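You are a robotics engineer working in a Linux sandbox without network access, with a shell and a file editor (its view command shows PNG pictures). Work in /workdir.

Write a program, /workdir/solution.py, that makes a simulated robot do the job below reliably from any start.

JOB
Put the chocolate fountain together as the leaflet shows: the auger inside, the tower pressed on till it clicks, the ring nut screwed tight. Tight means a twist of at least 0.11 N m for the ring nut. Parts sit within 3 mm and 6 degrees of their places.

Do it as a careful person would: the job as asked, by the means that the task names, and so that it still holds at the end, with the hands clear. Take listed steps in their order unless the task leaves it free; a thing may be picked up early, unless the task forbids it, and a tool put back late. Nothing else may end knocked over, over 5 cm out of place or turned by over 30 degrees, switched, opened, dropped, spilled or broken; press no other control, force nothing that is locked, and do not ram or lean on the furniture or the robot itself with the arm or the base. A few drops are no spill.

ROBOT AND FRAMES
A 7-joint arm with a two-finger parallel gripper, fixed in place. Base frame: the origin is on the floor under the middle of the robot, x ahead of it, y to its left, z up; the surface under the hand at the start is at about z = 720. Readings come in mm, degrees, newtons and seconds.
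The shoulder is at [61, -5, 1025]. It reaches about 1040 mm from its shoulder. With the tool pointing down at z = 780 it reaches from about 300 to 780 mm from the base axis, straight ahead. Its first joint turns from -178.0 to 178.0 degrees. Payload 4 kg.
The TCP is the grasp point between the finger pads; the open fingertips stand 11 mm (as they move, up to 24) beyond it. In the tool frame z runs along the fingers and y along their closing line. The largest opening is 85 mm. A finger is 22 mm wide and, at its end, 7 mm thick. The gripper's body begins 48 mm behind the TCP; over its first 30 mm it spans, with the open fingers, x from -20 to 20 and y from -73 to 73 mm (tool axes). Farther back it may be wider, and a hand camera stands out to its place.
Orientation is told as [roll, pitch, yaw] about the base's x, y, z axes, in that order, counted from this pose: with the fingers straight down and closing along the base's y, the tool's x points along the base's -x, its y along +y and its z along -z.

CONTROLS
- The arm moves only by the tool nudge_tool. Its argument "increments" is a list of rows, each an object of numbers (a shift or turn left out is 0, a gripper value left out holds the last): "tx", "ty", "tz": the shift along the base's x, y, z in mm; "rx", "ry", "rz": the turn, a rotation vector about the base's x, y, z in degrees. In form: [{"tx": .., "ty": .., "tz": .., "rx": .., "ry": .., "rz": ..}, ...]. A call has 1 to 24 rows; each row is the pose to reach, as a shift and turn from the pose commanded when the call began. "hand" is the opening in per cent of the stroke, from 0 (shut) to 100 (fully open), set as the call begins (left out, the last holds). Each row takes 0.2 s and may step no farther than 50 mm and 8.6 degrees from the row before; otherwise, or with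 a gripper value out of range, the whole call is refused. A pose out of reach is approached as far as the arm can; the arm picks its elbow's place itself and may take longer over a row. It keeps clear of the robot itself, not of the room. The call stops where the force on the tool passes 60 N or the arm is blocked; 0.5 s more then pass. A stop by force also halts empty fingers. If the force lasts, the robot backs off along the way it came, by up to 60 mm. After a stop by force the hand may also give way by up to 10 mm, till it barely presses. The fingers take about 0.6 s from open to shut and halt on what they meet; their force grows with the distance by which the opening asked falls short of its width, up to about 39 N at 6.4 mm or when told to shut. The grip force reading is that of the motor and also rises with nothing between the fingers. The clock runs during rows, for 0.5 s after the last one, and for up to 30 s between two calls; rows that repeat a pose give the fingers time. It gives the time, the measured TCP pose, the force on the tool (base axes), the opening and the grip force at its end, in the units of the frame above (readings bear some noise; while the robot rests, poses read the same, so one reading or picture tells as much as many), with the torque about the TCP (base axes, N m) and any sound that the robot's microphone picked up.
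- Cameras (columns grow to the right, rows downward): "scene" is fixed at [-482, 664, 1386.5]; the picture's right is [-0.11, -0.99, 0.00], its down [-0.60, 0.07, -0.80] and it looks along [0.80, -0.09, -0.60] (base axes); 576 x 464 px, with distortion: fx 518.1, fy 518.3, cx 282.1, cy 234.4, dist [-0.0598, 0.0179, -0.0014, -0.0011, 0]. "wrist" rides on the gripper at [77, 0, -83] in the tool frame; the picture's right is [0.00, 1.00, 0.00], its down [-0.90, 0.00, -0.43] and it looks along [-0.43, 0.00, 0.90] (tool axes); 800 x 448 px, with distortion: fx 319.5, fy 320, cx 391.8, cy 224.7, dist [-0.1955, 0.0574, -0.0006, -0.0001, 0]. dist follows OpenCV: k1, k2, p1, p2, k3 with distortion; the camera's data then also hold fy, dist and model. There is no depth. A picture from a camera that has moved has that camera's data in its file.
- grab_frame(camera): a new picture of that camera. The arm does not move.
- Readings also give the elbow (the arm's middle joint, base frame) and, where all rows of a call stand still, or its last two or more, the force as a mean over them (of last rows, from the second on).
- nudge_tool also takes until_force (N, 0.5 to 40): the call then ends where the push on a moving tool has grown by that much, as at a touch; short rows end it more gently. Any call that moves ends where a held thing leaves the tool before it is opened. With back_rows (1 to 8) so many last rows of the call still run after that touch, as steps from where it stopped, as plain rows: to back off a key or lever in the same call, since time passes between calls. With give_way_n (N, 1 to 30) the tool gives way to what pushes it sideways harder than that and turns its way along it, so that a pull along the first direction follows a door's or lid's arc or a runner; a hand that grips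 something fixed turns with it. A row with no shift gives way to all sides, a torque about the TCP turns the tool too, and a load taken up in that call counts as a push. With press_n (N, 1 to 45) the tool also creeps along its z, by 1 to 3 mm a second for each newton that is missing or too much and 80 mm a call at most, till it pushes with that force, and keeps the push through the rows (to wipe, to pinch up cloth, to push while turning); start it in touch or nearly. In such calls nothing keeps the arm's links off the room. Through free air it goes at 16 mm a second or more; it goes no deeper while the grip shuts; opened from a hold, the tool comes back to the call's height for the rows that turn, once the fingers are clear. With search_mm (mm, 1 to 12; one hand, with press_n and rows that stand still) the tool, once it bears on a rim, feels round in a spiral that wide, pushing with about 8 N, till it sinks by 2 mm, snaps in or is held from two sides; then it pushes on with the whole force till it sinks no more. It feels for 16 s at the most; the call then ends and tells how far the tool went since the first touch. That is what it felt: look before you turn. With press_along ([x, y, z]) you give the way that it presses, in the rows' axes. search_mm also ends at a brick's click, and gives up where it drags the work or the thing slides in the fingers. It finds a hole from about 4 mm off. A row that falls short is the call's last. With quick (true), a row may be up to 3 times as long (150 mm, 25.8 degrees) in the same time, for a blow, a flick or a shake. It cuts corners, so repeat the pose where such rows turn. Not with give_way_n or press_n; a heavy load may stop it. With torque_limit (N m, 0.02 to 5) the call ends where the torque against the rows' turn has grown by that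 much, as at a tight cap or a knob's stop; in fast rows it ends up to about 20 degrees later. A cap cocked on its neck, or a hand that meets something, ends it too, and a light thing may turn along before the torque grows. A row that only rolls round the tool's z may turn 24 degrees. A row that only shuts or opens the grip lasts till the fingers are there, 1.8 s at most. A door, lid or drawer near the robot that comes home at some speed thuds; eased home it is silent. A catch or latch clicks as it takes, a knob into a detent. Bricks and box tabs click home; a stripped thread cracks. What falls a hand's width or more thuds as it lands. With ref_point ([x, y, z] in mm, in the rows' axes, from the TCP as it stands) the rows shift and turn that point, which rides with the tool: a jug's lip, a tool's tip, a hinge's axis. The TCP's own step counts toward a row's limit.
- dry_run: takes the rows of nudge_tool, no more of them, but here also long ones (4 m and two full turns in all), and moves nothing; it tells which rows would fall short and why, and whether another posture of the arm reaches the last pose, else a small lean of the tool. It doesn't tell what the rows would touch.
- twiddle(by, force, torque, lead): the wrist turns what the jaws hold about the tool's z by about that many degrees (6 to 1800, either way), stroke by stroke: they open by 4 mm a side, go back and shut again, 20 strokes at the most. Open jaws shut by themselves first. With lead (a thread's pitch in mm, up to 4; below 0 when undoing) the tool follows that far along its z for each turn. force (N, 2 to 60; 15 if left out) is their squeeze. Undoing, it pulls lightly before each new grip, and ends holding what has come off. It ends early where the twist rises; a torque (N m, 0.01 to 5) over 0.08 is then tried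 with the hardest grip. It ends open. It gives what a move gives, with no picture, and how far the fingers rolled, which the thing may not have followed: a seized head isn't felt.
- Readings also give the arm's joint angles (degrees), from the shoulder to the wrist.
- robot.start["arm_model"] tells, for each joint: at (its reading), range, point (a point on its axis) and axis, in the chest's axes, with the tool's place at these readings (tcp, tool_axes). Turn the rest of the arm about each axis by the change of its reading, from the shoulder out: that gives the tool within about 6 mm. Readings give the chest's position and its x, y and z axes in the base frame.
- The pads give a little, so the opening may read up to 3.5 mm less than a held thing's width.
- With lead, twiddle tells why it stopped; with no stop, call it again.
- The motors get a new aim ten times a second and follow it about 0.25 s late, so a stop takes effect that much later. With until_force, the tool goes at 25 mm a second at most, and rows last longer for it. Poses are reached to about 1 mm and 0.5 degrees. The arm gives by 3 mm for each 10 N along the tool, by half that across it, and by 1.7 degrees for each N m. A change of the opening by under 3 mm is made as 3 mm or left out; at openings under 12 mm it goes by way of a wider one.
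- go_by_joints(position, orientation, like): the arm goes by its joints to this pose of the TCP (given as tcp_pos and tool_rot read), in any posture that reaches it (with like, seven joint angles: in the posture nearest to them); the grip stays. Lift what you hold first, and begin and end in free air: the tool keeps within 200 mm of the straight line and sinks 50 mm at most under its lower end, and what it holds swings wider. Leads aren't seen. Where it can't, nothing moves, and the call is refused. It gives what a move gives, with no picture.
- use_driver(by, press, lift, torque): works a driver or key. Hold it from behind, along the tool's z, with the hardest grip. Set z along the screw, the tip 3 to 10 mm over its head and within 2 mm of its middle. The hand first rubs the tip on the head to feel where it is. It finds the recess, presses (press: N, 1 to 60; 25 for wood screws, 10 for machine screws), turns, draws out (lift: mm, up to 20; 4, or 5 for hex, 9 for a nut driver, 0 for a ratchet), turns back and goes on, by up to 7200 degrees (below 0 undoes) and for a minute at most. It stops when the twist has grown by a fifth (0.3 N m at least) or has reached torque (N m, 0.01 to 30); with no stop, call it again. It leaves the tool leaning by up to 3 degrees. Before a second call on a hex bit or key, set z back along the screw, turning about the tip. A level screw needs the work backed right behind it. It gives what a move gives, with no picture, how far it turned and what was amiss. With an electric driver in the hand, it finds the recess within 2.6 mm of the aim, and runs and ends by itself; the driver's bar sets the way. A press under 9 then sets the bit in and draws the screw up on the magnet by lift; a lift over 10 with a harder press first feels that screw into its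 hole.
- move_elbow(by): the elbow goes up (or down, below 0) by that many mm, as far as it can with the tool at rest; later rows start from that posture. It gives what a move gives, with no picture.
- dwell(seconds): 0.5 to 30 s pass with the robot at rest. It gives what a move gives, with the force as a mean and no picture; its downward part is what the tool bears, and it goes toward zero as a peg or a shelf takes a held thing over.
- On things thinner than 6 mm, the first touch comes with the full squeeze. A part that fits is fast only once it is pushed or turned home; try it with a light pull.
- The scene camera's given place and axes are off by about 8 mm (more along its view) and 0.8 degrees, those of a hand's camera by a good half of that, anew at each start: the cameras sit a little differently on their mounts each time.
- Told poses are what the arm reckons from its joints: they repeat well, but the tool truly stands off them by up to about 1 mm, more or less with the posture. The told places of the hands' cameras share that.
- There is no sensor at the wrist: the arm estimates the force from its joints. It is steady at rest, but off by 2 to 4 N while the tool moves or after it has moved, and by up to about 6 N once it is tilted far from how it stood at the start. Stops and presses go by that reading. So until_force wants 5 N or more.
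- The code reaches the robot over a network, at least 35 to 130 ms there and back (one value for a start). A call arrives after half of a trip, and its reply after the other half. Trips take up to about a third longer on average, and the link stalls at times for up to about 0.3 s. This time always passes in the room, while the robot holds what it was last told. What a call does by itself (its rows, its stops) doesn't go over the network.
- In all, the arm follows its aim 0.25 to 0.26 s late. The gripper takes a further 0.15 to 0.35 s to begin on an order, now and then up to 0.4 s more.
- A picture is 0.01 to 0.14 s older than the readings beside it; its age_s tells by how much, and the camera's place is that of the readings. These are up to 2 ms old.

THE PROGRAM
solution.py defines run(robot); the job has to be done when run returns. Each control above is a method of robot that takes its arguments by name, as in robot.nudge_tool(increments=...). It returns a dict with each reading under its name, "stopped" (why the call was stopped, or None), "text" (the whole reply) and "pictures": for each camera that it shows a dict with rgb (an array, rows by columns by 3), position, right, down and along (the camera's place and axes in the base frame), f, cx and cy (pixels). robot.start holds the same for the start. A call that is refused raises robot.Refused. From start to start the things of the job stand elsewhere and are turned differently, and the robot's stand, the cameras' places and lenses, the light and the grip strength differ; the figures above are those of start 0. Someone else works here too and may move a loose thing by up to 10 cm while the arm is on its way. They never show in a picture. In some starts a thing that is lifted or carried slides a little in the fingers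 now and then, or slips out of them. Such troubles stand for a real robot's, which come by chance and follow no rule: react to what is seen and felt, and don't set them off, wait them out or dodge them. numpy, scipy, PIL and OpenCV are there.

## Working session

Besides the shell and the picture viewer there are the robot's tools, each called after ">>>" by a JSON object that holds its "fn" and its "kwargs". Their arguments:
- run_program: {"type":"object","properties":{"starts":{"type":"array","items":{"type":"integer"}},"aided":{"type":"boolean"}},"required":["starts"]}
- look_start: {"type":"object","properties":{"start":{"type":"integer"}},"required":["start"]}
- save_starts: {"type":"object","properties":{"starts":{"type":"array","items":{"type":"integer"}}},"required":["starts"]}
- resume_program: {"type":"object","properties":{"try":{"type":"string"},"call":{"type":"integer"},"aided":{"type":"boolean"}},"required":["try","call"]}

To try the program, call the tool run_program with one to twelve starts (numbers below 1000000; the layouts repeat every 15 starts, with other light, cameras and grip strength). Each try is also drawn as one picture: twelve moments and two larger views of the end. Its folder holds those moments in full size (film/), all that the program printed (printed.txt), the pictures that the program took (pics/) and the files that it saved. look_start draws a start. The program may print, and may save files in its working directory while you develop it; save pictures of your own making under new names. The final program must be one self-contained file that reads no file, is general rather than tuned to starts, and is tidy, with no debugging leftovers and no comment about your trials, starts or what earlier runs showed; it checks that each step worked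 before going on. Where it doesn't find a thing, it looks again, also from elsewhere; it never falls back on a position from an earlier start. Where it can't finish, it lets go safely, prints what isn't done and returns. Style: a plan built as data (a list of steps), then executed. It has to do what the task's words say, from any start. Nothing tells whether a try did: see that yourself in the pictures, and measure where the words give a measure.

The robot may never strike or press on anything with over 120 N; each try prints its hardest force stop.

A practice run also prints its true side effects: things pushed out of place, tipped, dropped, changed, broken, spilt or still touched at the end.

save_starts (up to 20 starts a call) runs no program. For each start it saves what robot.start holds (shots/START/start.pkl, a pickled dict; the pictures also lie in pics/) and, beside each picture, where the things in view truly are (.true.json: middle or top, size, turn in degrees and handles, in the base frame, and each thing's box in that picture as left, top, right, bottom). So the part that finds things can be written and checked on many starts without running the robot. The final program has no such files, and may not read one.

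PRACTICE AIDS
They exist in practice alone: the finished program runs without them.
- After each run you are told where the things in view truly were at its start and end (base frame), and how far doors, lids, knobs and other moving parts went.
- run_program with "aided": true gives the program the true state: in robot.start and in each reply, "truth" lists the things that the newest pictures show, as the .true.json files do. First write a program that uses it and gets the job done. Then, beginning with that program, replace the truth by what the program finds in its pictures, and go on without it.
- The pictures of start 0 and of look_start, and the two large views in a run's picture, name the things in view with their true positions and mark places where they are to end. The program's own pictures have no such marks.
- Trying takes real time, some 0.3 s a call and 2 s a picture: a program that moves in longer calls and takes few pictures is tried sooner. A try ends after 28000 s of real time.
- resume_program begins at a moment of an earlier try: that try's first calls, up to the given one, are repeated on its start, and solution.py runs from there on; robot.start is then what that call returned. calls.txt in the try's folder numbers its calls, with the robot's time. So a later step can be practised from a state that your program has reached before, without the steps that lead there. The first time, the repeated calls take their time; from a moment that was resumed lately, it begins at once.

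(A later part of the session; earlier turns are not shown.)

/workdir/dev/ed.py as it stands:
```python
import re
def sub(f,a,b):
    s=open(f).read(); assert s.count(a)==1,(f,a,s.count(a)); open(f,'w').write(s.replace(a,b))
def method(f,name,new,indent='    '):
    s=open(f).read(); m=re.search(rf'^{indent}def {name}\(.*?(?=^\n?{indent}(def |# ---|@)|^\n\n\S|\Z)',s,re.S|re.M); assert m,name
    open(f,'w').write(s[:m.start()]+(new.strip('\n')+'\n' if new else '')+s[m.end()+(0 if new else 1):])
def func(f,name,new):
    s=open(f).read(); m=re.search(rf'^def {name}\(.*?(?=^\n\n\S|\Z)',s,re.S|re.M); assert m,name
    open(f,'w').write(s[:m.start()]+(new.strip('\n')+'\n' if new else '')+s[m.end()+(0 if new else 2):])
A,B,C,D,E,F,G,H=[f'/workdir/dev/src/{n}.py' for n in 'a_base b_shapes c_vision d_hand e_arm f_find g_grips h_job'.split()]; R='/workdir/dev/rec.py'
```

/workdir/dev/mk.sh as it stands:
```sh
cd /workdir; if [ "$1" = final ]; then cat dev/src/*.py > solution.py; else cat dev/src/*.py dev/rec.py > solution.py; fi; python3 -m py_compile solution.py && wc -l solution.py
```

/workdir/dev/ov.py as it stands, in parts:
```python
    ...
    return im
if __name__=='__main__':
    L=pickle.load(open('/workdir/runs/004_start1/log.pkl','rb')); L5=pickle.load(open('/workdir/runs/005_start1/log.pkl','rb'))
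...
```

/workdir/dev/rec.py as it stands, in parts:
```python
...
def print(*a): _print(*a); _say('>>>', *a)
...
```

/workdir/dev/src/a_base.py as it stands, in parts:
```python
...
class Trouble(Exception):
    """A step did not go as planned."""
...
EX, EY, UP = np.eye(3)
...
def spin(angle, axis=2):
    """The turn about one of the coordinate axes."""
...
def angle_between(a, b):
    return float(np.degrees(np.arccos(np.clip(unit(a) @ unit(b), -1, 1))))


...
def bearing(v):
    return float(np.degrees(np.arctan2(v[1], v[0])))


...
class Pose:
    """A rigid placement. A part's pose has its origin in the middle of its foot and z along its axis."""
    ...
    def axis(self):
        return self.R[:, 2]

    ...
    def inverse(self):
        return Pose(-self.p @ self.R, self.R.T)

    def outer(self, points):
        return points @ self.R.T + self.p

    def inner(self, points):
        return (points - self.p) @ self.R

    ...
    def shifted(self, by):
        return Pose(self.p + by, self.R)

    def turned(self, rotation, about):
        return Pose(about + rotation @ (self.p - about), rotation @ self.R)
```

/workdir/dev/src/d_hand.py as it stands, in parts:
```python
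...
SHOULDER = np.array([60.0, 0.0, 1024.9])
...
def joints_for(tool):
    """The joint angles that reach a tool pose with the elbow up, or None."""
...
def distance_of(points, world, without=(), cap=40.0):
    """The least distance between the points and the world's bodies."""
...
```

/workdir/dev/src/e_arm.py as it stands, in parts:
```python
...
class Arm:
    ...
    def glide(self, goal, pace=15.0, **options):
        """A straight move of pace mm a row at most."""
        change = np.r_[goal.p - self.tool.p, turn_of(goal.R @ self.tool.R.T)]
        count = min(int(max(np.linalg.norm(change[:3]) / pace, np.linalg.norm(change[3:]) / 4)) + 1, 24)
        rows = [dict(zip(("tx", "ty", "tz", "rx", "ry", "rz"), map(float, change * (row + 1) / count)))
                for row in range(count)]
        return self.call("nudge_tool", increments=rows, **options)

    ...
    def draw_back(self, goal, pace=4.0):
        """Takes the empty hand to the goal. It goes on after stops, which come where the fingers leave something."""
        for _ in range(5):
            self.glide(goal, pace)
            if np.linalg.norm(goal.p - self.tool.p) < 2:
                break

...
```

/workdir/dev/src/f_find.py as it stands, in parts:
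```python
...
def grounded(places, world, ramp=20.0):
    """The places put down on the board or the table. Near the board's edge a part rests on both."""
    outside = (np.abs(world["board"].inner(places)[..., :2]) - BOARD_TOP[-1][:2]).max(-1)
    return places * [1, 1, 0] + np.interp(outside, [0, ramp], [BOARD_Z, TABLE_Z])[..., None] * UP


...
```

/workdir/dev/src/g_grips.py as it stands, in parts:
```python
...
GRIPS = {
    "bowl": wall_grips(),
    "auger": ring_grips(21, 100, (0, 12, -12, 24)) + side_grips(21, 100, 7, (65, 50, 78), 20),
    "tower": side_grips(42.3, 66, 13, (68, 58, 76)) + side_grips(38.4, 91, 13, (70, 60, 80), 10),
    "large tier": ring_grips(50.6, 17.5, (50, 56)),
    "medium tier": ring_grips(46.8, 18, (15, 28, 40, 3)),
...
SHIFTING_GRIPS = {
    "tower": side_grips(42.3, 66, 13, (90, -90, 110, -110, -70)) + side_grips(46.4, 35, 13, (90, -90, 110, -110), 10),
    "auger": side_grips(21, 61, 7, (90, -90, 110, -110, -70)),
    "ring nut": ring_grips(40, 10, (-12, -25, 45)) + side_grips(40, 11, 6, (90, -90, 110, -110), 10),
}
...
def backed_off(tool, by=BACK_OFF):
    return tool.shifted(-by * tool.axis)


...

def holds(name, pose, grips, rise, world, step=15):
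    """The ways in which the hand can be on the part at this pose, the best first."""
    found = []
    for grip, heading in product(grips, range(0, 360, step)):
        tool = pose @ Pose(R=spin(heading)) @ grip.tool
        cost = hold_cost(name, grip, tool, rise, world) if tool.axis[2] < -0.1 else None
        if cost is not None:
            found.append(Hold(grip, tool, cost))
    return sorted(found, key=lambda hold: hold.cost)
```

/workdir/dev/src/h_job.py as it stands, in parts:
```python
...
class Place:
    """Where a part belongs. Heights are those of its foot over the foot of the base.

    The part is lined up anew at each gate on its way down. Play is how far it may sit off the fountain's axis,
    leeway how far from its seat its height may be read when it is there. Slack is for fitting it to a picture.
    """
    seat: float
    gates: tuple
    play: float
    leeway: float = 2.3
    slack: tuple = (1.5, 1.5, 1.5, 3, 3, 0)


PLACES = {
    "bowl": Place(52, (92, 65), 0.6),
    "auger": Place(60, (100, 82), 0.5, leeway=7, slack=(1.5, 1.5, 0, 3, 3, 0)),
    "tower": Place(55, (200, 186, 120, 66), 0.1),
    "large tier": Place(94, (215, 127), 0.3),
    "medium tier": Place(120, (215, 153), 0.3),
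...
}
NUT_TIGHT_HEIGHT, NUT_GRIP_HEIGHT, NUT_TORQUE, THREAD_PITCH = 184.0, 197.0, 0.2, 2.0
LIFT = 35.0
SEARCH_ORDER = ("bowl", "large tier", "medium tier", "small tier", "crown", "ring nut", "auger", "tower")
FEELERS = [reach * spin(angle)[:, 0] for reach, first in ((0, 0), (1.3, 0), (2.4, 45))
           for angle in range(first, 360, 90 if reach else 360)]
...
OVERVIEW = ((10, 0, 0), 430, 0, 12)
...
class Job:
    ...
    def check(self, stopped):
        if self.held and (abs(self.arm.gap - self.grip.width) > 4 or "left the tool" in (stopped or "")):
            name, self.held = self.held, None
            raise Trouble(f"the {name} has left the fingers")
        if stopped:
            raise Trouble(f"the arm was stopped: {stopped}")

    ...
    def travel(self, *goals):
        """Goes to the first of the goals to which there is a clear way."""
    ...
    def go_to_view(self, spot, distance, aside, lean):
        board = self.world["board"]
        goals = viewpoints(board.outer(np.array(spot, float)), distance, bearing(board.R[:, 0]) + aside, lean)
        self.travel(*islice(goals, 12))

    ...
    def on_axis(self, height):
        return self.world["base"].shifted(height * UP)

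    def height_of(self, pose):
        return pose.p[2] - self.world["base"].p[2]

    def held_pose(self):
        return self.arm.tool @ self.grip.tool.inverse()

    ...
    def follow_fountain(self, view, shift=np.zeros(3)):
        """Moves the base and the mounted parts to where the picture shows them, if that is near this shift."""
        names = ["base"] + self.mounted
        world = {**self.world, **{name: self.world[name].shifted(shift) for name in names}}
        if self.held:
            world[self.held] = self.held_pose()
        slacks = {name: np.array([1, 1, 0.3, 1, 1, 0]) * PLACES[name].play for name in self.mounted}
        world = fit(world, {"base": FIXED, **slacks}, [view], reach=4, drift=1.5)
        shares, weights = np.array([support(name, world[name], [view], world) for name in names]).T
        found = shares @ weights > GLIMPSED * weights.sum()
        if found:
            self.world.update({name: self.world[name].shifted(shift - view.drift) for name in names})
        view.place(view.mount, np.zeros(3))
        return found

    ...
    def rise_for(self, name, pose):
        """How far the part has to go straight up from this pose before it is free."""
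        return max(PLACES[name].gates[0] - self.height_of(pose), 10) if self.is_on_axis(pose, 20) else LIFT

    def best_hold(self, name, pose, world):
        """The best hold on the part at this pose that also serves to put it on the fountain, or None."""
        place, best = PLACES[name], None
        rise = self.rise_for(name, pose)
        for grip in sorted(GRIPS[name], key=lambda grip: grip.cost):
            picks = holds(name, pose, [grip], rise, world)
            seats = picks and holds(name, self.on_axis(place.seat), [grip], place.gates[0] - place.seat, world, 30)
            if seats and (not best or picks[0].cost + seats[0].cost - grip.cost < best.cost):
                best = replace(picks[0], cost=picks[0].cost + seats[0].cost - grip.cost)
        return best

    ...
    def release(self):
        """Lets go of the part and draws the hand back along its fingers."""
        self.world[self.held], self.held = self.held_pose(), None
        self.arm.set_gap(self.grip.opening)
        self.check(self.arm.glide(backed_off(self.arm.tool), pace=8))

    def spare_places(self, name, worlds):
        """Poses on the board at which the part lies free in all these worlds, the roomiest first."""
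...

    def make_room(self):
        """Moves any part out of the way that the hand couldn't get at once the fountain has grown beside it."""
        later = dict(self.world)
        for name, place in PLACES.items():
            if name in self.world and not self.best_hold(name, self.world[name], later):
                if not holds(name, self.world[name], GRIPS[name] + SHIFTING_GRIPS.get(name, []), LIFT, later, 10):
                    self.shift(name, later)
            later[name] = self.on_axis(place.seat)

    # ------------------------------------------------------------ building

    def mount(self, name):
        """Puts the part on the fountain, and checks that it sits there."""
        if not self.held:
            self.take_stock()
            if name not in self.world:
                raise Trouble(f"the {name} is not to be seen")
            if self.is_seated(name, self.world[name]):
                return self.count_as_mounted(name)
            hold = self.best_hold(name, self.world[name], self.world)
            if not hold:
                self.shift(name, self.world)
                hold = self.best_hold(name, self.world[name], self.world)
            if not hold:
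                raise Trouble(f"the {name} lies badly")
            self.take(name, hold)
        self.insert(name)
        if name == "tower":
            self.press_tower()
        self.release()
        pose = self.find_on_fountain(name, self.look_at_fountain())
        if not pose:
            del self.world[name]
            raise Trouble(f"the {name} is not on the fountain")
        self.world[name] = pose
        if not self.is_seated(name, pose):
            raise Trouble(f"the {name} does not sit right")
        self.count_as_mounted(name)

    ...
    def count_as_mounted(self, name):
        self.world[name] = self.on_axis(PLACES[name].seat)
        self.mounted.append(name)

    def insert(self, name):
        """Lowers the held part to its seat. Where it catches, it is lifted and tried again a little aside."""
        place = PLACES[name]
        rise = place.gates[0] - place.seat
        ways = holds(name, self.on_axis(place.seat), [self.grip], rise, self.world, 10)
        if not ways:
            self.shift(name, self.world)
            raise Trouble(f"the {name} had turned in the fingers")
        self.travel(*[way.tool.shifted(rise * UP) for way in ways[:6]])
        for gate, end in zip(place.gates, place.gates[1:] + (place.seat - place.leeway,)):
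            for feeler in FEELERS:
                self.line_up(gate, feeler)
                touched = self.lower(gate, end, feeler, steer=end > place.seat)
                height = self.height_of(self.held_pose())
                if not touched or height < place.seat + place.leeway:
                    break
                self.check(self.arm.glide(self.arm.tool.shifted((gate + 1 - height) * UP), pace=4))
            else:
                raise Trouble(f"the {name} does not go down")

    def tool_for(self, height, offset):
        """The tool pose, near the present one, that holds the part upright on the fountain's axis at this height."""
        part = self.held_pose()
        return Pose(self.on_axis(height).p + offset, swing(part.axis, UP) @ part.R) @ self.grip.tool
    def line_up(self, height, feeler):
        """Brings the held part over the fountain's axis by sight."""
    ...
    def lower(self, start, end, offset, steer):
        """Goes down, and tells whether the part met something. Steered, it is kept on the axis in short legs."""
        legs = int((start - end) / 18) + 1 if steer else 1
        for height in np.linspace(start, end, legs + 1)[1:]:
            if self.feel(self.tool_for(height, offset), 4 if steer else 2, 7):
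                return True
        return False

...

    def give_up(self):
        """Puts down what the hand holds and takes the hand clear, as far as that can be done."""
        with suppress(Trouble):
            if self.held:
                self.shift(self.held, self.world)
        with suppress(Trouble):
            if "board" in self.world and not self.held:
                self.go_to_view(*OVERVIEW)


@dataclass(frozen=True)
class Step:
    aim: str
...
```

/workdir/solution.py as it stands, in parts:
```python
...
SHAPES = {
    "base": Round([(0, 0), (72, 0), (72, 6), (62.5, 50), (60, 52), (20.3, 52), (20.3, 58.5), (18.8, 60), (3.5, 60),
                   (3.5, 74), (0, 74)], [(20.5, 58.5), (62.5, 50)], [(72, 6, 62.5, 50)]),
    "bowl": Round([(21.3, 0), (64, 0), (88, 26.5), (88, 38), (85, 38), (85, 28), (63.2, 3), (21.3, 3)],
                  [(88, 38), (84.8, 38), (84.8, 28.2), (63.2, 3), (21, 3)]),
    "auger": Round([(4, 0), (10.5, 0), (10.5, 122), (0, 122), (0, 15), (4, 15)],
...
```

```bash
cd /workdir; export OMP_NUM_THREADS=1 OPENBLAS_NUM_THREADS=1; ls /tmp/w_*.pkl | wc -l; mkdir -p dev/worlds; cp /tmp/w_*.pkl dev/worlds/; cat > /tmp/a.py <<'E'
exec(open('/workdir/dev/load.py').read())
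seen={}
for f in sorted(glob.glob('/workdir/dev/worlds/w_*.pkl')):
    n=int(re.search(r'start(\d+)',f).group(1)); w={k:Pose(*v) for k,v in pickle.load(open(f,'rb'))[0].items()}
    if n%15 in seen: continue
    seen[n%15]=w; B=w['board']
    c=lambda n: B.inner(w[n].outer(SHAPES[n].middle))[:2].round().astype(int).tolist() if n in w else None
    print(n%15,'base r %.0f az %.0f yaw %.0f'%(np.hypot(*(w['base'].p-SHOULDER)[:2]),bearing(w['base'].p-SHOULDER),bearing(B.R[:,0])),'tower',c('tower'),'hd %.0f'%bearing(w['tower'].axis@B.R),*[f'{n[:2]}{c(n)}' for n in ('bowl','large tier','medium tier','small tier','crown','ring nut','leaflet')])
pickle.dump({k:{n:(p.p,p.R) for n,p in w.items()} for k,w in seen.items()},open('/workdir/dev/worlds/all.pkl','wb'))
E
python3 /tmp/a.py
```

```text
15
0 base r 686 az 67 yaw 45 tower [65, -294] hd 115 bo[45, 205] la[-55, -240] me[-85, 120] sm[-121, -85] cr[-140, 267] ri[-165, -222] le[300, 67]
1 base r 606 az 21 yaw -0 tower [98, -294] hd 4 bo[45, 205] la[-112, -272] me[-85, 120] sm[-129, -77] cr[-139, 259] ri[159, -41] le[371, -32]
2 base r 530 az 13 yaw -0 tower [61, -197] hd -175 bo[45, 205] la[-101, -288] me[-85, 120] sm[-104, -73] cr[-104, 360] ri[158, -365] le[342, -75]
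3 base r 705 az 71 yaw 45 tower [126, -231] hd -34 bo[45, 205] la[-29, -298] me[-85, 120] sm[-120, -140] cr[-117, 250] ri[16, -169] le[363, -33]
4 base r 639 az 15 yaw -0 tower [138, -160] hd -156 bo[45, 205] la[-104, -328] me[-85, 120] sm[-133, -41] cr[-134, 340] ri[105, -296] le[338, 1]
5 base r 543 az 18 yaw 0 tower [26, -287] hd 74 bo[91, 209] la[-122, -253] me[-85, 120] sm[-94, -73] cr[-94, 302] ri[60, -201] le[369, -12]
6 base r 555 az 62 yaw 45 tower [51, -398] hd 173 bo[45, 205] la[-50, -201] me[-85, 120] sm[-128, -18] cr[-104, 281] ri[144, -327] le[371, 87]
7 base r 642 az 55 yaw 45 tower [190, -177] hd 90 bo[45, 205] la[-38, -261] me[-85, 120] sm[-104, -97] cr[-151, 326] ri[-122, -5] le[362, -36]
8 base r 542 az 18 yaw -0 tower [66, -232] hd 18 bo[86, 190] la[-67, -271] me[-85, 120] sm[-128, -43] cr[-157, 311] ri[161, -158] le[379, 43]
9 base r 594 az 56 yaw 45 tower [132, -250] hd -99 bo[45, 205] la[-100, -261] me[-85, 120] sm[-90, -105] cr[-92, 297] ri[-146, 26] le[353, 115]
10 base r 607 az 21 yaw 0 tower [96, -204] hd 8 bo[45, 205] la[-101, -311] me[-85, 120] sm[-136, -70] cr[-127, 283] ri[164, -23] le[391, 35]
11 base r 606 az 61 yaw 45 tower [146, -166] hd -149 bo[45, 205] la[-90, -258] me[-85, 120] sm[-90, -105] cr[-57, 387] ri[160, -76] le[361, 82]
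12 base r 627 az 26 yaw 0 tower [149, -302] hd -135 bo[95, 215] la[-19, -316] me[-85, 120] sm[-109, -75] cr[-113, 278] ri[163, -20] le[380, 56]
13 base r 643 az 55 yaw 45 tower [35, -262] hd 53 bo[45, 205] la[-100, -239] me[-85, 120] sm[-126, -42] cr[-142, 278] ri[122, -269] le[347, -77]
14 base r 559 az 23 yaw -0 tower [223, -252] hd -121 bo[80, 198] la[-95, -312] me[-85, 120] sm[-152, -3] cr[-138, 324] ri[166, -118] le[377, -56]
```

```bash
cd /workdir; export OMP_NUM_THREADS=1 OPENBLAS_NUM_THREADS=1; cat > /tmp/p.py <<'E'
exec(open('/workdir/dev/ed.py').read())
method(H,'best_hold','''
    def fitting_grips(self, name, world):
        """The grips with which the part can be put on the fountain, each with the cost of doing so."""
        place = PLACES[name]
        seats = [holds(name, self.on_axis(place.seat), [grip], place.gates[0] - place.seat, world, 30)
                 for grip in GRIPS[name]]
        return [replace(ways[0].grip, cost=ways[0].cost) for ways in seats if ways]

    def picks(self, name, grips, world):
        """The holds with these grips on the part where it is now, the best first."""
        return holds(name, world[name], grips, self.rise_for(name, world[name]), world)
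''')
method(H,'shift','''
    def plan_shift(self, name, grips, later):
        """One of the grips, and the tool pose at which it lays the part where the fitting grips can take it later."""
        fitting, plans = self.fitting_grips(name, later), []
        for pose in self.spare_places(name, (self.world, later)):
            ways = holds(name, pose, grips, LIFT, self.world)
            again = ways and holds(name, pose, fitting, LIFT, later)
            if again:
                plans.append((ways[0].cost + again[0].cost, ways[0]))
            if len(plans) > 5:
                break
        if not plans:
            raise Trouble(f"there is no room for the {name}")
        return min(plans, key=lambda plan: plan[0])[1]

    def shift(self, name, later):
        """Lays the part somewhere from where it can be put on the fountain, once the world is as later."""
        if not self.held:
            picks = [ways[0] for grip in GRIPS[name] + SHIFTING_GRIPS.get(name, [])
                     if (ways := self.picks(name, [grip], self.world))]
            if not picks:
                raise Trouble(f"the hand can't get at the {name}")
            grips = [replace(pick.grip, cost=pick.cost) for pick in picks]
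            chosen = self.plan_shift(name, grips, later).grip
            self.take(name, next(pick for pick in picks if pick.grip.tool is chosen.tool and pick.cost == chosen.cost))
        self.put_down(self.plan_shift(name, [self.grip], later).tool)
''')
method(H,'make_room','''
    def make_room(self):
        """Moves any part out of the way that the hand couldn't get at once the fountain has grown beside it."""
        later = dict(self.world)
        for name, place in PLACES.items():
            if name in self.world and not self.picks(name, GRIPS[name] + SHIFTING_GRIPS.get(name, []), later):
                if self.picks(name, GRIPS[name] + SHIFTING_GRIPS.get(name, []), self.world):
                    self.shift(name, later)
            later[name] = self.on_axis(place.seat)
''')
sub(H,'''            hold = self.best_hold(name, self.world[name], self.world)
            if not hold:
                self.shift(name, self.world)
                hold = self.best_hold(name, self.world[name], self.world)
            if not hold:
                raise Trouble(f"the {name} lies badly")
            self.take(name, hold)
''','''            grips = self.fitting_grips(name, self.world)
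            if not self.picks(name, grips, self.world):
                self.shift(name, self.world)
            picks = self.picks(name, grips, self.world)
            if not picks:
                raise Trouble(f"the {name} lies badly")
            self.take(name, picks[0])
''')
sub(G,'def holds(name, pose, grips, rise, world, step=15):','def holds(name, pose, grips, rise, world, step=10):')
E
python3 /tmp/p.py; cat > dev/t_plan.py <<'E'
exec(open('/workdir/dev/load.py').read())
ALL={k:{n:Pose(*p) for n,p in w.items()} for k,w in pickle.load(open('/workdir/dev/worlds/all.pkl','rb')).items()}
class Dry(Job):
    def __init__(s,w): s.world=dict(w); s.mounted=[]; s.held=None; s.grip=None; s.out=[]
    def take(s,name,hold):
        J=joints_for(hold.tool); s.out.append(f"{name[:3]}:{hold.cost:.0f}/{angle_between(hold.grip.tool.axis,-UP):.0f}"); p=s.world.pop(name); s.held=name; s.grip=replace(hold.grip,tool=p.inverse()@hold.tool)
    def put_down(s,tool): s.out.append('SHIFT'); s.world[s.held]=tool@s.grip.tool.inverse(); s.held=None
    def dry(s):
        try:
            s.make_room()
            for name in PLACES:
                grips=s.fitting_grips(name,s.world)
                if not grips: raise Trouble('no seat '+name)
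                if not s.picks(name,grips,s.world): s.shift(name,s.world)
                s.take(name,s.picks(name,grips,s.world)[0]); s.held=None; s.count_as_mounted(name)
        except Trouble as t: s.out.append('FAIL '+str(t))
        return ' '.join(s.out)
if __name__=='__main__' and len(sys.argv)==1:
    for k in sorted(ALL):
        t=time.time(); print(k,Dry(ALL[k]).dry(),'%.0fs'%(time.time()-t),flush=True)
E
python3 dev/t_plan.py
```

```text
0 bow:24/25 aug:4/12 tow:5/68 lar:33/50 med:26/15 sma:31/15 cro:0/10 rin:26/8 19s
1 rin:5/12 SHIFT bow:24/25 aug:0/0 tow:46/80 lar:34/50 med:28/15 sma:31/15 cro:0/10 rin:20/8 44s
2 bow:24/25 aug:0/0 tow:16/76 lar:34/50 med:28/15 sma:32/15 cro:1/10 rin:20/8 25s
3 bow:24/25 aug:4/12 tow:42/110 SHIFT tow:8/68 lar:32/50 med:26/15 sma:31/15 cro:0/10 rin:20/8 21s
4 bow:24/25 aug:0/0 tow:5/68 lar:33/50 med:28/15 sma:32/15 cro:1/10 rin:20/8 22s
5 bow:24/25 aug:0/0 tow:8/68 lar:35/50 med:28/15 sma:32/15 cro:0/10 rin:21/8 23s
6 bow:24/25 aug:0/0 tow:13/76 lar:34/50 med:28/15 sma:32/15 cro:1/10 rin:20/8 22s
7 bow:24/25 aug:0/0 tow:14/76 lar:32/50 med:28/15 sma:31/15 cro:2/10 rin:21/8 21s
8 bow:24/25 aug:0/0 tow:55/58 lar:34/50 med:28/15 sma:32/15 cro:2/10 rin:20/8 22s
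9 bow:24/25 aug:0/0 tow:27/68 lar:33/50 med:28/15 sma:31/15 cro:0/10 rin:22/8 24s
10 bow:24/25 aug:0/0 tow:22/76 lar:33/50 med:28/15 sma:31/15 cro:0/10 rin:32/8 19s
11 bow:24/25 aug:0/0 tow:7/68 lar:33/50 med:28/15 sma:32/15 cro:1/10 rin:30/20 19s
12 rin:4/20 SHIFT bow:24/25 aug:0/0 tow:6/68 lar:32/50 med:27/15 sma:31/15 cro:0/10 rin:20/8 43s
13 bow:24/25 aug:0/0 tow:5/68 lar:33/50 med:28/15 sma:31/15 cro:1/10 rin:20/8 23s
14 bow:24/25 aug:0/0 tow:8/68 lar:34/50 med:28/15 sma:32/15 cro:1/10 rin:20/8 22s
```

```bash
cd /workdir; export OMP_NUM_THREADS=1 OPENBLAS_NUM_THREADS=1; cat > dev/t_rand.py <<'E'
__name__='x'
exec(open('/workdir/dev/t_plan.py').read())
rng=np.random.default_rng(int(sys.argv[1])); from collections import Counter; C=Counter()
for k in sorted(ALL)[int(sys.argv[1])%2::2]:
    d=Dry(ALL[k]); d.make_room()
    for name in PLACES:
        if name!='auger':
            grips=d.fitting_grips(name,d.world); allg=GRIPS[name]+SHIFTING_GRIPS.get(name,[]); home=d.world[name]
            for trial in range(4):
                for _ in range(50):
                    p=home.turned(spin(rng.uniform(-40,40)),home.outer(SHAPES[name].middle)).shifted(rng.uniform(40,100)*spin(rng.uniform(0,360))[:,0])
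                    if name!='tower': p=Pose(grounded(p.p,d.world),spin(0))
                    else: p=p.shifted([0,0,726-p.outer(SHAPES[name].skin)[:,2].min()])
                    if distance_of(p.outer(SHAPES[name].skin),d.world,[name,'board'])>10: break
                else: continue
                w={**d.world,name:p}; r='direct'
                if not d.picks(name,grips,w):
                    e=Dry(w); e.mounted=list(d.mounted); r='shift'
                    try: e.shift(name,e.world)
                    except Trouble as t:
                        r='FAIL'; near={n:round(distance_of(p.outer(SHAPES[name].skin),{n:w[n]},cap=99)) for n in w if n not in(name,'board')}
                        print(k,name,t,w['board'].inner(p.outer(SHAPES[name].middle)).round(),'r %.0f'%np.hypot(*(p.p-SHOULDER)[:2]),{n:x for n,x in near.items() if x<60},flush=True)
                C[name,r]+=1
        d.count_as_mounted(name)
print(sorted(C.items()))
E
(python3 dev/t_rand.py 0 > /tmp/r0.txt &  python3 dev/t_rand.py 1 > /tmp/r1.txt; wait); cat /tmp/r0.txt /tmp/r1.txt
```

```text
4 tower the hand can't get at the tower [123. -94.  28.] r 766 {'base': 31, 'pin': 20, 'leaflet': 21, 'bowl': 36}
[(('bowl', 'direct'), 32), (('crown', 'direct'), 32), (('large tier', 'direct'), 32), (('medium tier', 'direct'), 32), (('ring nut', 'direct'), 32), (('small tier', 'direct'), 32), (('tower', 'FAIL'), 1), (('tower', 'direct'), 28), (('tower', 'shift'), 3)]
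[(('bowl', 'direct'), 28), (('crown', 'direct'), 28), (('large tier', 'direct'), 28), (('medium tier', 'direct'), 28), (('ring nut', 'direct'), 28), (('small tier', 'direct'), 28), (('tower', 'direct'), 20), (('tower', 'shift'), 8)]
```

```bash
cd /workdir; export OMP_NUM_THREADS=1 OPENBLAS_NUM_THREADS=1; cat > /tmp/p.py <<'E'
exec(open('/workdir/dev/ed.py').read())
s=open(H).read(); a=s.index('    "bowl": Place('); b=s.index('}\nNUT_TIGHT')
s=s[:a]+'''    "bowl": Place(52, (92, 65, 50), 0.6),
    "auger": Place(60, (100, 82, 50), 0.5, leeway=7, slack=(1.5, 1.5, 0, 3, 3, 0)),
    "tower": Place(55, (200, 186, 120, 66, 53), 0.1),
    "large tier": Place(94, (215, 127, 93), 0.3),
    "medium tier": Place(120, (215, 153, 119), 0.3),
    "small tier": Place(146, (215, 175, 145), 0.3),
    "crown": Place(181, (218, 205, 180.5), 0.5),
    "ring nut": Place(190, (218, 205, 191), 0.3),
'''+s[b:]
open(H,'w').write(s)
sub(H,'''    The part is lined up anew at each gate on its way down. Play is how far it may sit off the fountain's axis,
    leeway how far from its seat its height may be read when it is there. Slack is for fitting it to a picture.
''','''    The part is lined up anew at each gate on its way down, and goes no lower than the last. Play is how far it may
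    sit off the fountain's axis, leeway how far from its seat its height may be read when it is there. Slack is for
    fitting it to a picture.
''')
method(H,'insert','''
    def insert(self, name):
        """Lowers the held part to its seat. Where it catches, it is lifted and tried again a little aside."""
        place = PLACES[name]
        rise = place.gates[0] - place.seat
        ways = holds(name, self.on_axis(place.seat), [self.grip], rise, self.world)
        if not ways:
            self.shift(name, self.world)
            raise Trouble(f"the {name} had turned in the fingers")
        self.travel(*[way.tool.shifted(rise * UP) for way in ways[:6]])
        for gate, end in zip(place.gates, place.gates[1:]):
            for feeler in FEELERS:
                self.line_up(gate, feeler)
                touched = self.lower(gate, end, feeler, steer=end != place.gates[-1])
                height = self.height_of(self.held_pose())
                if not touched or height < place.seat + place.leeway:
                    break
                self.check(self.arm.glide(self.arm.tool.shifted((gate + 1 - height) * UP), pace=4))
            else:
                raise Trouble(f"the {name} does not go down")
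        if height < place.seat - place.leeway:
            raise Trouble(f"the {name} has missed its seat")
''')
method(H,'give_up','''
    def give_up(self):
        """Puts down what the hand holds and takes the hand clear, as far as that can be done."""
        for pose in self.spare_places(self.held, [self.world]) if self.held else ():
            ways = self.held and holds(self.held, pose, [self.grip], LIFT, self.world)
            if ways:
                with suppress(Trouble):
                    self.put_down(ways[0].tool)
        with suppress(Trouble):
            if "board" in self.world and not self.held:
                self.go_to_view(*OVERVIEW)
''')
sub(H,'''        found = shares @ weights > GLIMPSED * weights.sum()
''','''        found = shares @ weights >= GLIMPSED * weights.sum()
''')
sub(H,'''        self.check(self.arm.glide(backed_off(self.arm.tool), pace=8))
''','''        self.arm.draw_back(backed_off(self.arm.tool), pace=8)
''')
sub(H,'''        if stopped:
            raise Trouble(f"the arm was stopped: {stopped}")''','''        if stopped:
            raise Trouble(f"the arm was stopped: {stopped}")''')
E
python3 /tmp/p.py; sh dev/mk.sh; cat > dev/sum.sh <<'E'
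# usage: sum.sh RUN  -> the notable lines of each try's log
for d in /workdir/runs/$1_*; do echo "== $(basename $d)"; grep -E ">>>|heard (pop|snap|[a-mo-z])|REFUSED|SEARCHED|PUT DOWN|CPU" $d/log.txt | sed 's/nudge_tool heard//; s/the commanded.*//; s/ | .*//' | cut -c1-170 | head -${2:-22}; done
E
```

```text
1597 solution.py
```

>>> {"fn": "run_program", "kwargs": {"starts": [30,32,33,34,35,36], "aided": true}}

```text
start 30: the program ran to its end; ended at 819 s after 429 calls; force stops 0; side effects: none; picture: runs/027_start30/film.png
truly, at the start (base frame, mm): crown middle [2.0, 691.0, 731.0], turned 21.0 degrees; fountain bowl middle [177.0, 778.0, 745.0], turned -45.0 degrees; auger middle [460.0, 559.0, 787.0], turned -45.0 degrees; large tier middle [421.0, 392.0, 739.0], turned -45.0 degrees; medium tier middle [145.0, 626.0, 739.0], turned -45.0 degrees; small tier middle [265.0, 455.0, 739.0], turned 13.0 degrees; fountain tower middle [544.0, 439.0, 748.0], turned 160.0 degrees; ring nut middle [331.0, 328.0, 734.0], turned -134.0 degrees
truly, at the end (base frame, mm): crown middle [321.0, 633.0, 912.0], turned -16.0 degrees; fountain bowl middle [322.0, 633.0, 797.0], turned -79.0 degrees; auger middle [322.0, 633.0, 847.0], turned -20.0 degrees; large tier middle [322.0, 633.0, 834.0], turned 145.0 degrees; medium tier middle [322.0, 633.0, 860.0], turned -65.0 degrees; small tier middle [321.0, 633.0, 886.0], turned 139.0 degrees; fountain tower middle [322.0, 633.0, 854.0], turned -106.0 degrees; ring nut middle [322.0, 633.0, 921.0], turned 28.0 degrees; fountain base middle [322.0, 633.0, 763.0], turned -45.0 degrees; chocolate fountain kit board middle [290.0, 601.0, 730.0], turned -45.0 degrees; chocolate fountain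 leaflet middle [437.0, 834.0, 853.0], turned -44.0 degrees
screw the ring nut tight: the tower has come loose
screw the ring nut tight: the tower does not click
check the fountain with the hand clear: go_by_joints was refused: it found no way there; nothing moved
check the fountain with the hand clear: go_by_joints was refused: it found no way there; nothing moved
Not done: check the fountain with the hand clear.

start 32: the program ran to its end; ended at 313 s after 179 calls; force stops 0; side effects: none; picture: runs/027_start32/film.png
truly, at the start (base frame, mm): crown middle [426.0, 480.0, 725.0], turned 155.0 degrees; fountain bowl middle [575.0, 325.0, 745.0], turned -90.0 degrees; auger middle [620.0, -30.0, 787.0], turned -91.0 degrees; large tier middle [429.0, -167.0, 739.0], turned 44.0 degrees; medium tier middle [445.0, 240.0, 739.0], turned -90.0 degrees; small tier middle [426.0, 47.0, 739.0], turned -173.0 degrees; fountain tower middle [590.0, -77.0, 748.0], turned 95.0 degrees; ring nut middle [688.0, -244.0, 731.0], turned -43.0 degrees; fountain base middle [575.0, 120.0, 763.0], turned -90.0 degrees; chocolate fountain kit board middle [530.0, 120.0, 730.0], turned -90.0 degrees; chocolate fountain leaflet middle [844.0, 44.0, 853.0], turned -91.0 degrees
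truly, at the end (base frame, mm): crown middle [426.0, 480.0, 725.0], turned 155.0 degrees; fountain bowl middle [575.0, 121.0, 797.0], turned -129.0 degrees; auger middle [575.0, 120.0, 847.0], turned -81.0 degrees; large tier middle [429.0, -167.0, 739.0], turned 44.0 degrees; medium tier middle [445.0, 240.0, 739.0], turned -90.0 degrees; small tier middle [426.0, 47.0, 739.0], turned -173.0 degrees; fountain tower middle [559.0, 329.0, 748.0], turned -149.0 degrees; ring nut middle [688.0, -244.0, 731.0], turned -43.0 degrees; fountain base middle [575.0, 120.0, 763.0], turned -90.0 degrees; chocolate fountain kit board middle [530.0, 120.0, 730.0], turned -90.0 degrees; chocolate fountain leaflet middle [844.0, 44.0, 853.0], turned -91.0 degrees
press the tower on over the auger: the fountain is not where it was
press the tower on over the auger: the fountain is not where it was
press the tower on over the auger: the fountain is not where it was
press the tower on over the auger: the fountain is not where it was
press the tower on over the auger: the fountain is not where it was
press the tower on over the auger: the fountain is not where it was
press the tower on over the auger: the fountain is not where it was
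Not done: press the tower on over the auger; make sure that the tower has clicked; slide the large tier down the tower; slide the medium tier down the tower; slide the small tier down the tower; put the crown on; make sure that the tower is still clicked; set the ring nut on its thread; screw the ring nut tight; check the fountain with the hand clear.

start 33: the program ran to its end; ended at 595 s after 271 calls; force stops 0; side effects: none; picture: runs/027_start33/film.png
truly, at the start (base frame, mm): crown middle [-5.0, 730.0, 731.0], turned -94.0 degrees; fountain bowl middle [142.0, 813.0, 745.0], turned -45.0 degrees; auger middle [424.0, 594.0, 787.0], turned -45.0 degrees; large tier middle [445.0, 405.0, 739.0], turned -161.0 degrees; medium tier middle [110.0, 661.0, 739.0], turned -45.0 degrees; small tier middle [269.0, 452.0, 739.0], turned 110.0 degrees; fountain tower middle [507.0, 563.0, 748.0], turned -55.0 degrees; ring nut middle [385.0, 529.0, 737.0], turned 75.0 degrees
truly, at the end (base frame, mm): crown middle [-5.0, 730.0, 731.0], turned -94.0 degrees; fountain bowl middle [286.0, 669.0, 797.0], turned -83.0 degrees; auger middle [286.0, 668.0, 847.0], turned -30.0 degrees; large tier middle [445.0, 405.0, 739.0], turned -161.0 degrees; medium tier middle [110.0, 661.0, 739.0], turned -45.0 degrees; small tier middle [269.0, 452.0, 739.0], turned 110.0 degrees; fountain tower middle [507.0, 563.0, 748.0], turned -55.0 degrees; ring nut middle [385.0, 529.0, 737.0], turned 75.0 degrees; fountain base middle [287.0, 668.0, 763.0], turned -45.0 degrees; chocolate fountain kit board middle [255.0, 636.0, 730.0], turned -45.0 degrees
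stand the auger on the shaft: the auger does not sit right
stand the auger on the shaft: the auger is not to be seen
stand the auger on the shaft: the auger is not to be seen
stand the auger on the shaft: the auger is not to be seen
stand the auger on the shaft: the auger is not to be seen
stand the auger on the shaft: the auger is not to be seen
stand the auger on the shaft: the auger is not to be seen
Not done: stand the auger on the shaft; press the tower on over the auger; make sure that the tower has clicked; slide the large tier down the tower; slide the medium tier down the tower; slide the small tier down the tower; put the crown on; make sure that the tower is still clicked; set the ring nut on its thread; screw the ring nut tight; check the fountain with the hand clear.

start 34: the program ran to its end; ended at 1127 s after 696 calls; force stops 0; side effects: none; picture: runs/027_start34/film.png
truly, at the start (base frame, mm): crown middle [496.0, 509.0, 729.0], turned 110.0 degrees; fountain bowl middle [675.0, 375.0, 745.0], turned -90.0 degrees; auger middle [720.0, 20.0, 787.0], turned -89.0 degrees; large tier middle [526.0, -158.0, 738.0], turned -73.0 degrees; medium tier middle [545.0, 290.0, 739.0], turned -90.0 degrees; small tier middle [497.0, 129.0, 739.0], turned -67.0 degrees; fountain tower middle [768.0, 10.0, 747.0], turned 112.0 degrees; ring nut middle [735.0, -126.0, 737.0], turned 90.0 degrees
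truly, at the end (base frame, mm): crown middle [673.0, 173.0, 912.0], turned 59.0 degrees; fountain bowl middle [674.0, 172.0, 797.0], turned -123.0 degrees; auger middle [673.0, 172.0, 847.0], turned -60.0 degrees; large tier middle [674.0, 172.0, 833.0], turned -35.0 degrees; medium tier middle [674.0, 172.0, 859.0], turned -143.0 degrees; small tier middle [673.0, 173.0, 885.0], turned 60.0 degrees; fountain tower middle [673.0, 172.0, 854.0], turned -117.0 degrees; ring nut middle [673.0, 172.0, 923.0], turned 45.0 degrees; fountain base middle [673.0, 172.0, 763.0], turned -88.0 degrees; chocolate fountain kit board middle [630.0, 170.0, 730.0], turned -90.0 degrees; chocolate fountain leaflet middle [940.0, 170.0, 853.0], turned -90.0 degrees
press the tower on over the auger: the fingers did not shut on the tower as planned
put the crown on: the crown has left the fingers
put the crown on: the crown does not go down
screw the ring nut tight: the tower has come loose
screw the ring nut tight: the tower has come loose
screw the ring nut tight: the tower does not click
screw the ring nut tight: the tower has come loose
screw the ring nut tight: the tower does not click
screw the ring nut tight: the arm was stopped: stopped in row 10: the force on the tool changed by as much as was asked; the commanded pose now lies on the row's line, as far along as the tool got
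screw the ring nut tight: the tower has come loose
screw the ring nut tight: the tower has come loose
screw the ring nut tight: the tower has come loose
screw the ring nut tight: the tower does not click
Not done: screw the ring nut tight; check the fountain with the hand clear.

start 35: the program ran to its end; ended at 978 s after 564 calls; force stops 0; side effects: none; picture: runs/027_start35/film.png
truly, at the start (base frame, mm): crown middle [436.0, 473.0, 731.0], turned -171.0 degrees; fountain bowl middle [621.0, 379.0, 745.0], turned -13.0 degrees; auger middle [620.0, 20.0, 787.0], turned -90.0 degrees; large tier middle [408.0, -83.0, 739.0], turned -85.0 degrees; medium tier middle [445.0, 290.0, 739.0], turned -90.0 degrees; small tier middle [436.0, 97.0, 739.0], turned -21.0 degrees; fountain tower middle [556.0, -118.0, 748.0], turned 9.0 degrees; ring nut middle [590.0, -30.0, 737.0], turned 169.0 degrees; fountain base middle [575.0, 170.0, 763.0], turned -90.0 degrees; chocolate fountain kit board middle [530.0, 170.0, 730.0], turned -90.0 degrees
truly, at the end (base frame, mm): crown middle [576.0, 171.0, 912.0], turned 146.0 degrees; fountain bowl middle [576.0, 171.0, 797.0], turned -56.0 degrees; auger middle [575.0, 171.0, 847.0], turned -70.0 degrees; large tier middle [575.0, 171.0, 833.0], turned -38.0 degrees; medium tier middle [575.0, 171.0, 859.0], turned 18.0 degrees; small tier middle [576.0, 171.0, 885.0], turned 107.0 degrees; fountain tower middle [576.0, 171.0, 854.0], turned 111.0 degrees; ring nut middle [576.0, 171.0, 922.0], turned -51.0 degrees; fountain base middle [576.0, 171.0, 763.0], turned -90.0 degrees; chocolate fountain kit board middle [530.0, 170.0, 730.0], turned -90.0 degrees
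screw the ring nut tight: the tower has come loose
screw the ring nut tight: the tower has come loose
screw the ring nut tight: the tower does not click
screw the ring nut tight: the tower has come loose
screw the ring nut tight: the tower does not click
screw the ring nut tight: the tower has come loose
screw the ring nut tight: the tower does not click
screw the ring nut tight: the tower has come loose
screw the ring nut tight: the tower has come loose
screw the ring nut tight: the tower does not click
Not done: screw the ring nut tight; check the fountain with the hand clear.

start 36: the program ran to its end; ended at 283 s after 157 calls; force stops 0; side effects: none; picture: runs/027_start36/film.png
truly, at the start (base frame, mm): crown middle [17.0, 585.0, 731.0], turned 138.0 degrees; fountain bowl middle [177.0, 636.0, 745.0], turned -45.0 degrees; auger middle [460.0, 417.0, 787.0], turned -45.0 degrees; large tier middle [397.0, 282.0, 739.0], turned -175.0 degrees; medium tier middle [145.0, 484.0, 739.0], turned -45.0 degrees; small tier middle [212.0, 356.0, 739.0], turned -114.0 degrees; fountain tower middle [607.0, 214.0, 742.0], turned -142.0 degrees; ring nut middle [623.0, 331.0, 735.0], turned 146.0 degrees; chocolate fountain kit board middle [290.0, 460.0, 730.0], turned -45.0 degrees; fountain base middle [322.0, 491.0, 763.0], turned -45.0 degrees
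truly, at the end (base frame, mm): crown middle [17.0, 585.0, 731.0], turned 138.0 degrees; fountain bowl middle [322.0, 492.0, 797.0], turned -89.0 degrees; auger middle [322.0, 492.0, 847.0], turned -40.0 degrees; large tier middle [397.0, 282.0, 739.0], turned -175.0 degrees; medium tier middle [145.0, 484.0, 739.0], turned -45.0 degrees; small tier middle [212.0, 356.0, 739.0], turned -114.0 degrees; fountain tower middle [183.0, 646.0, 748.0], turned -79.0 degrees; ring nut middle [623.0, 331.0, 735.0], turned 146.0 degrees; fountain base middle [322.0, 491.0, 763.0], turned -45.0 degrees; chocolate fountain kit board middle [290.0, 460.0, 730.0], turned -45.0 degrees
press the tower on over the auger: the fountain is not where it was
press the tower on over the auger: the fountain is not where it was
press the tower on over the auger: the fountain is not where it was
press the tower on over the auger: the fountain is not where it was
press the tower on over the auger: the fountain is not where it was
press the tower on over the auger: the fountain is not where it was
press the tower on over the auger: the fountain is not where it was
Not done: press the tower on over the auger; make sure that the tower has clicked; slide the large tier down the tower; slide the medium tier down the tower; slide the small tier down the tower; put the crown on; make sure that the tower is still clicked; set the ring nut on its thread; screw the ring nut tight; check the fountain with the hand clear.
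```

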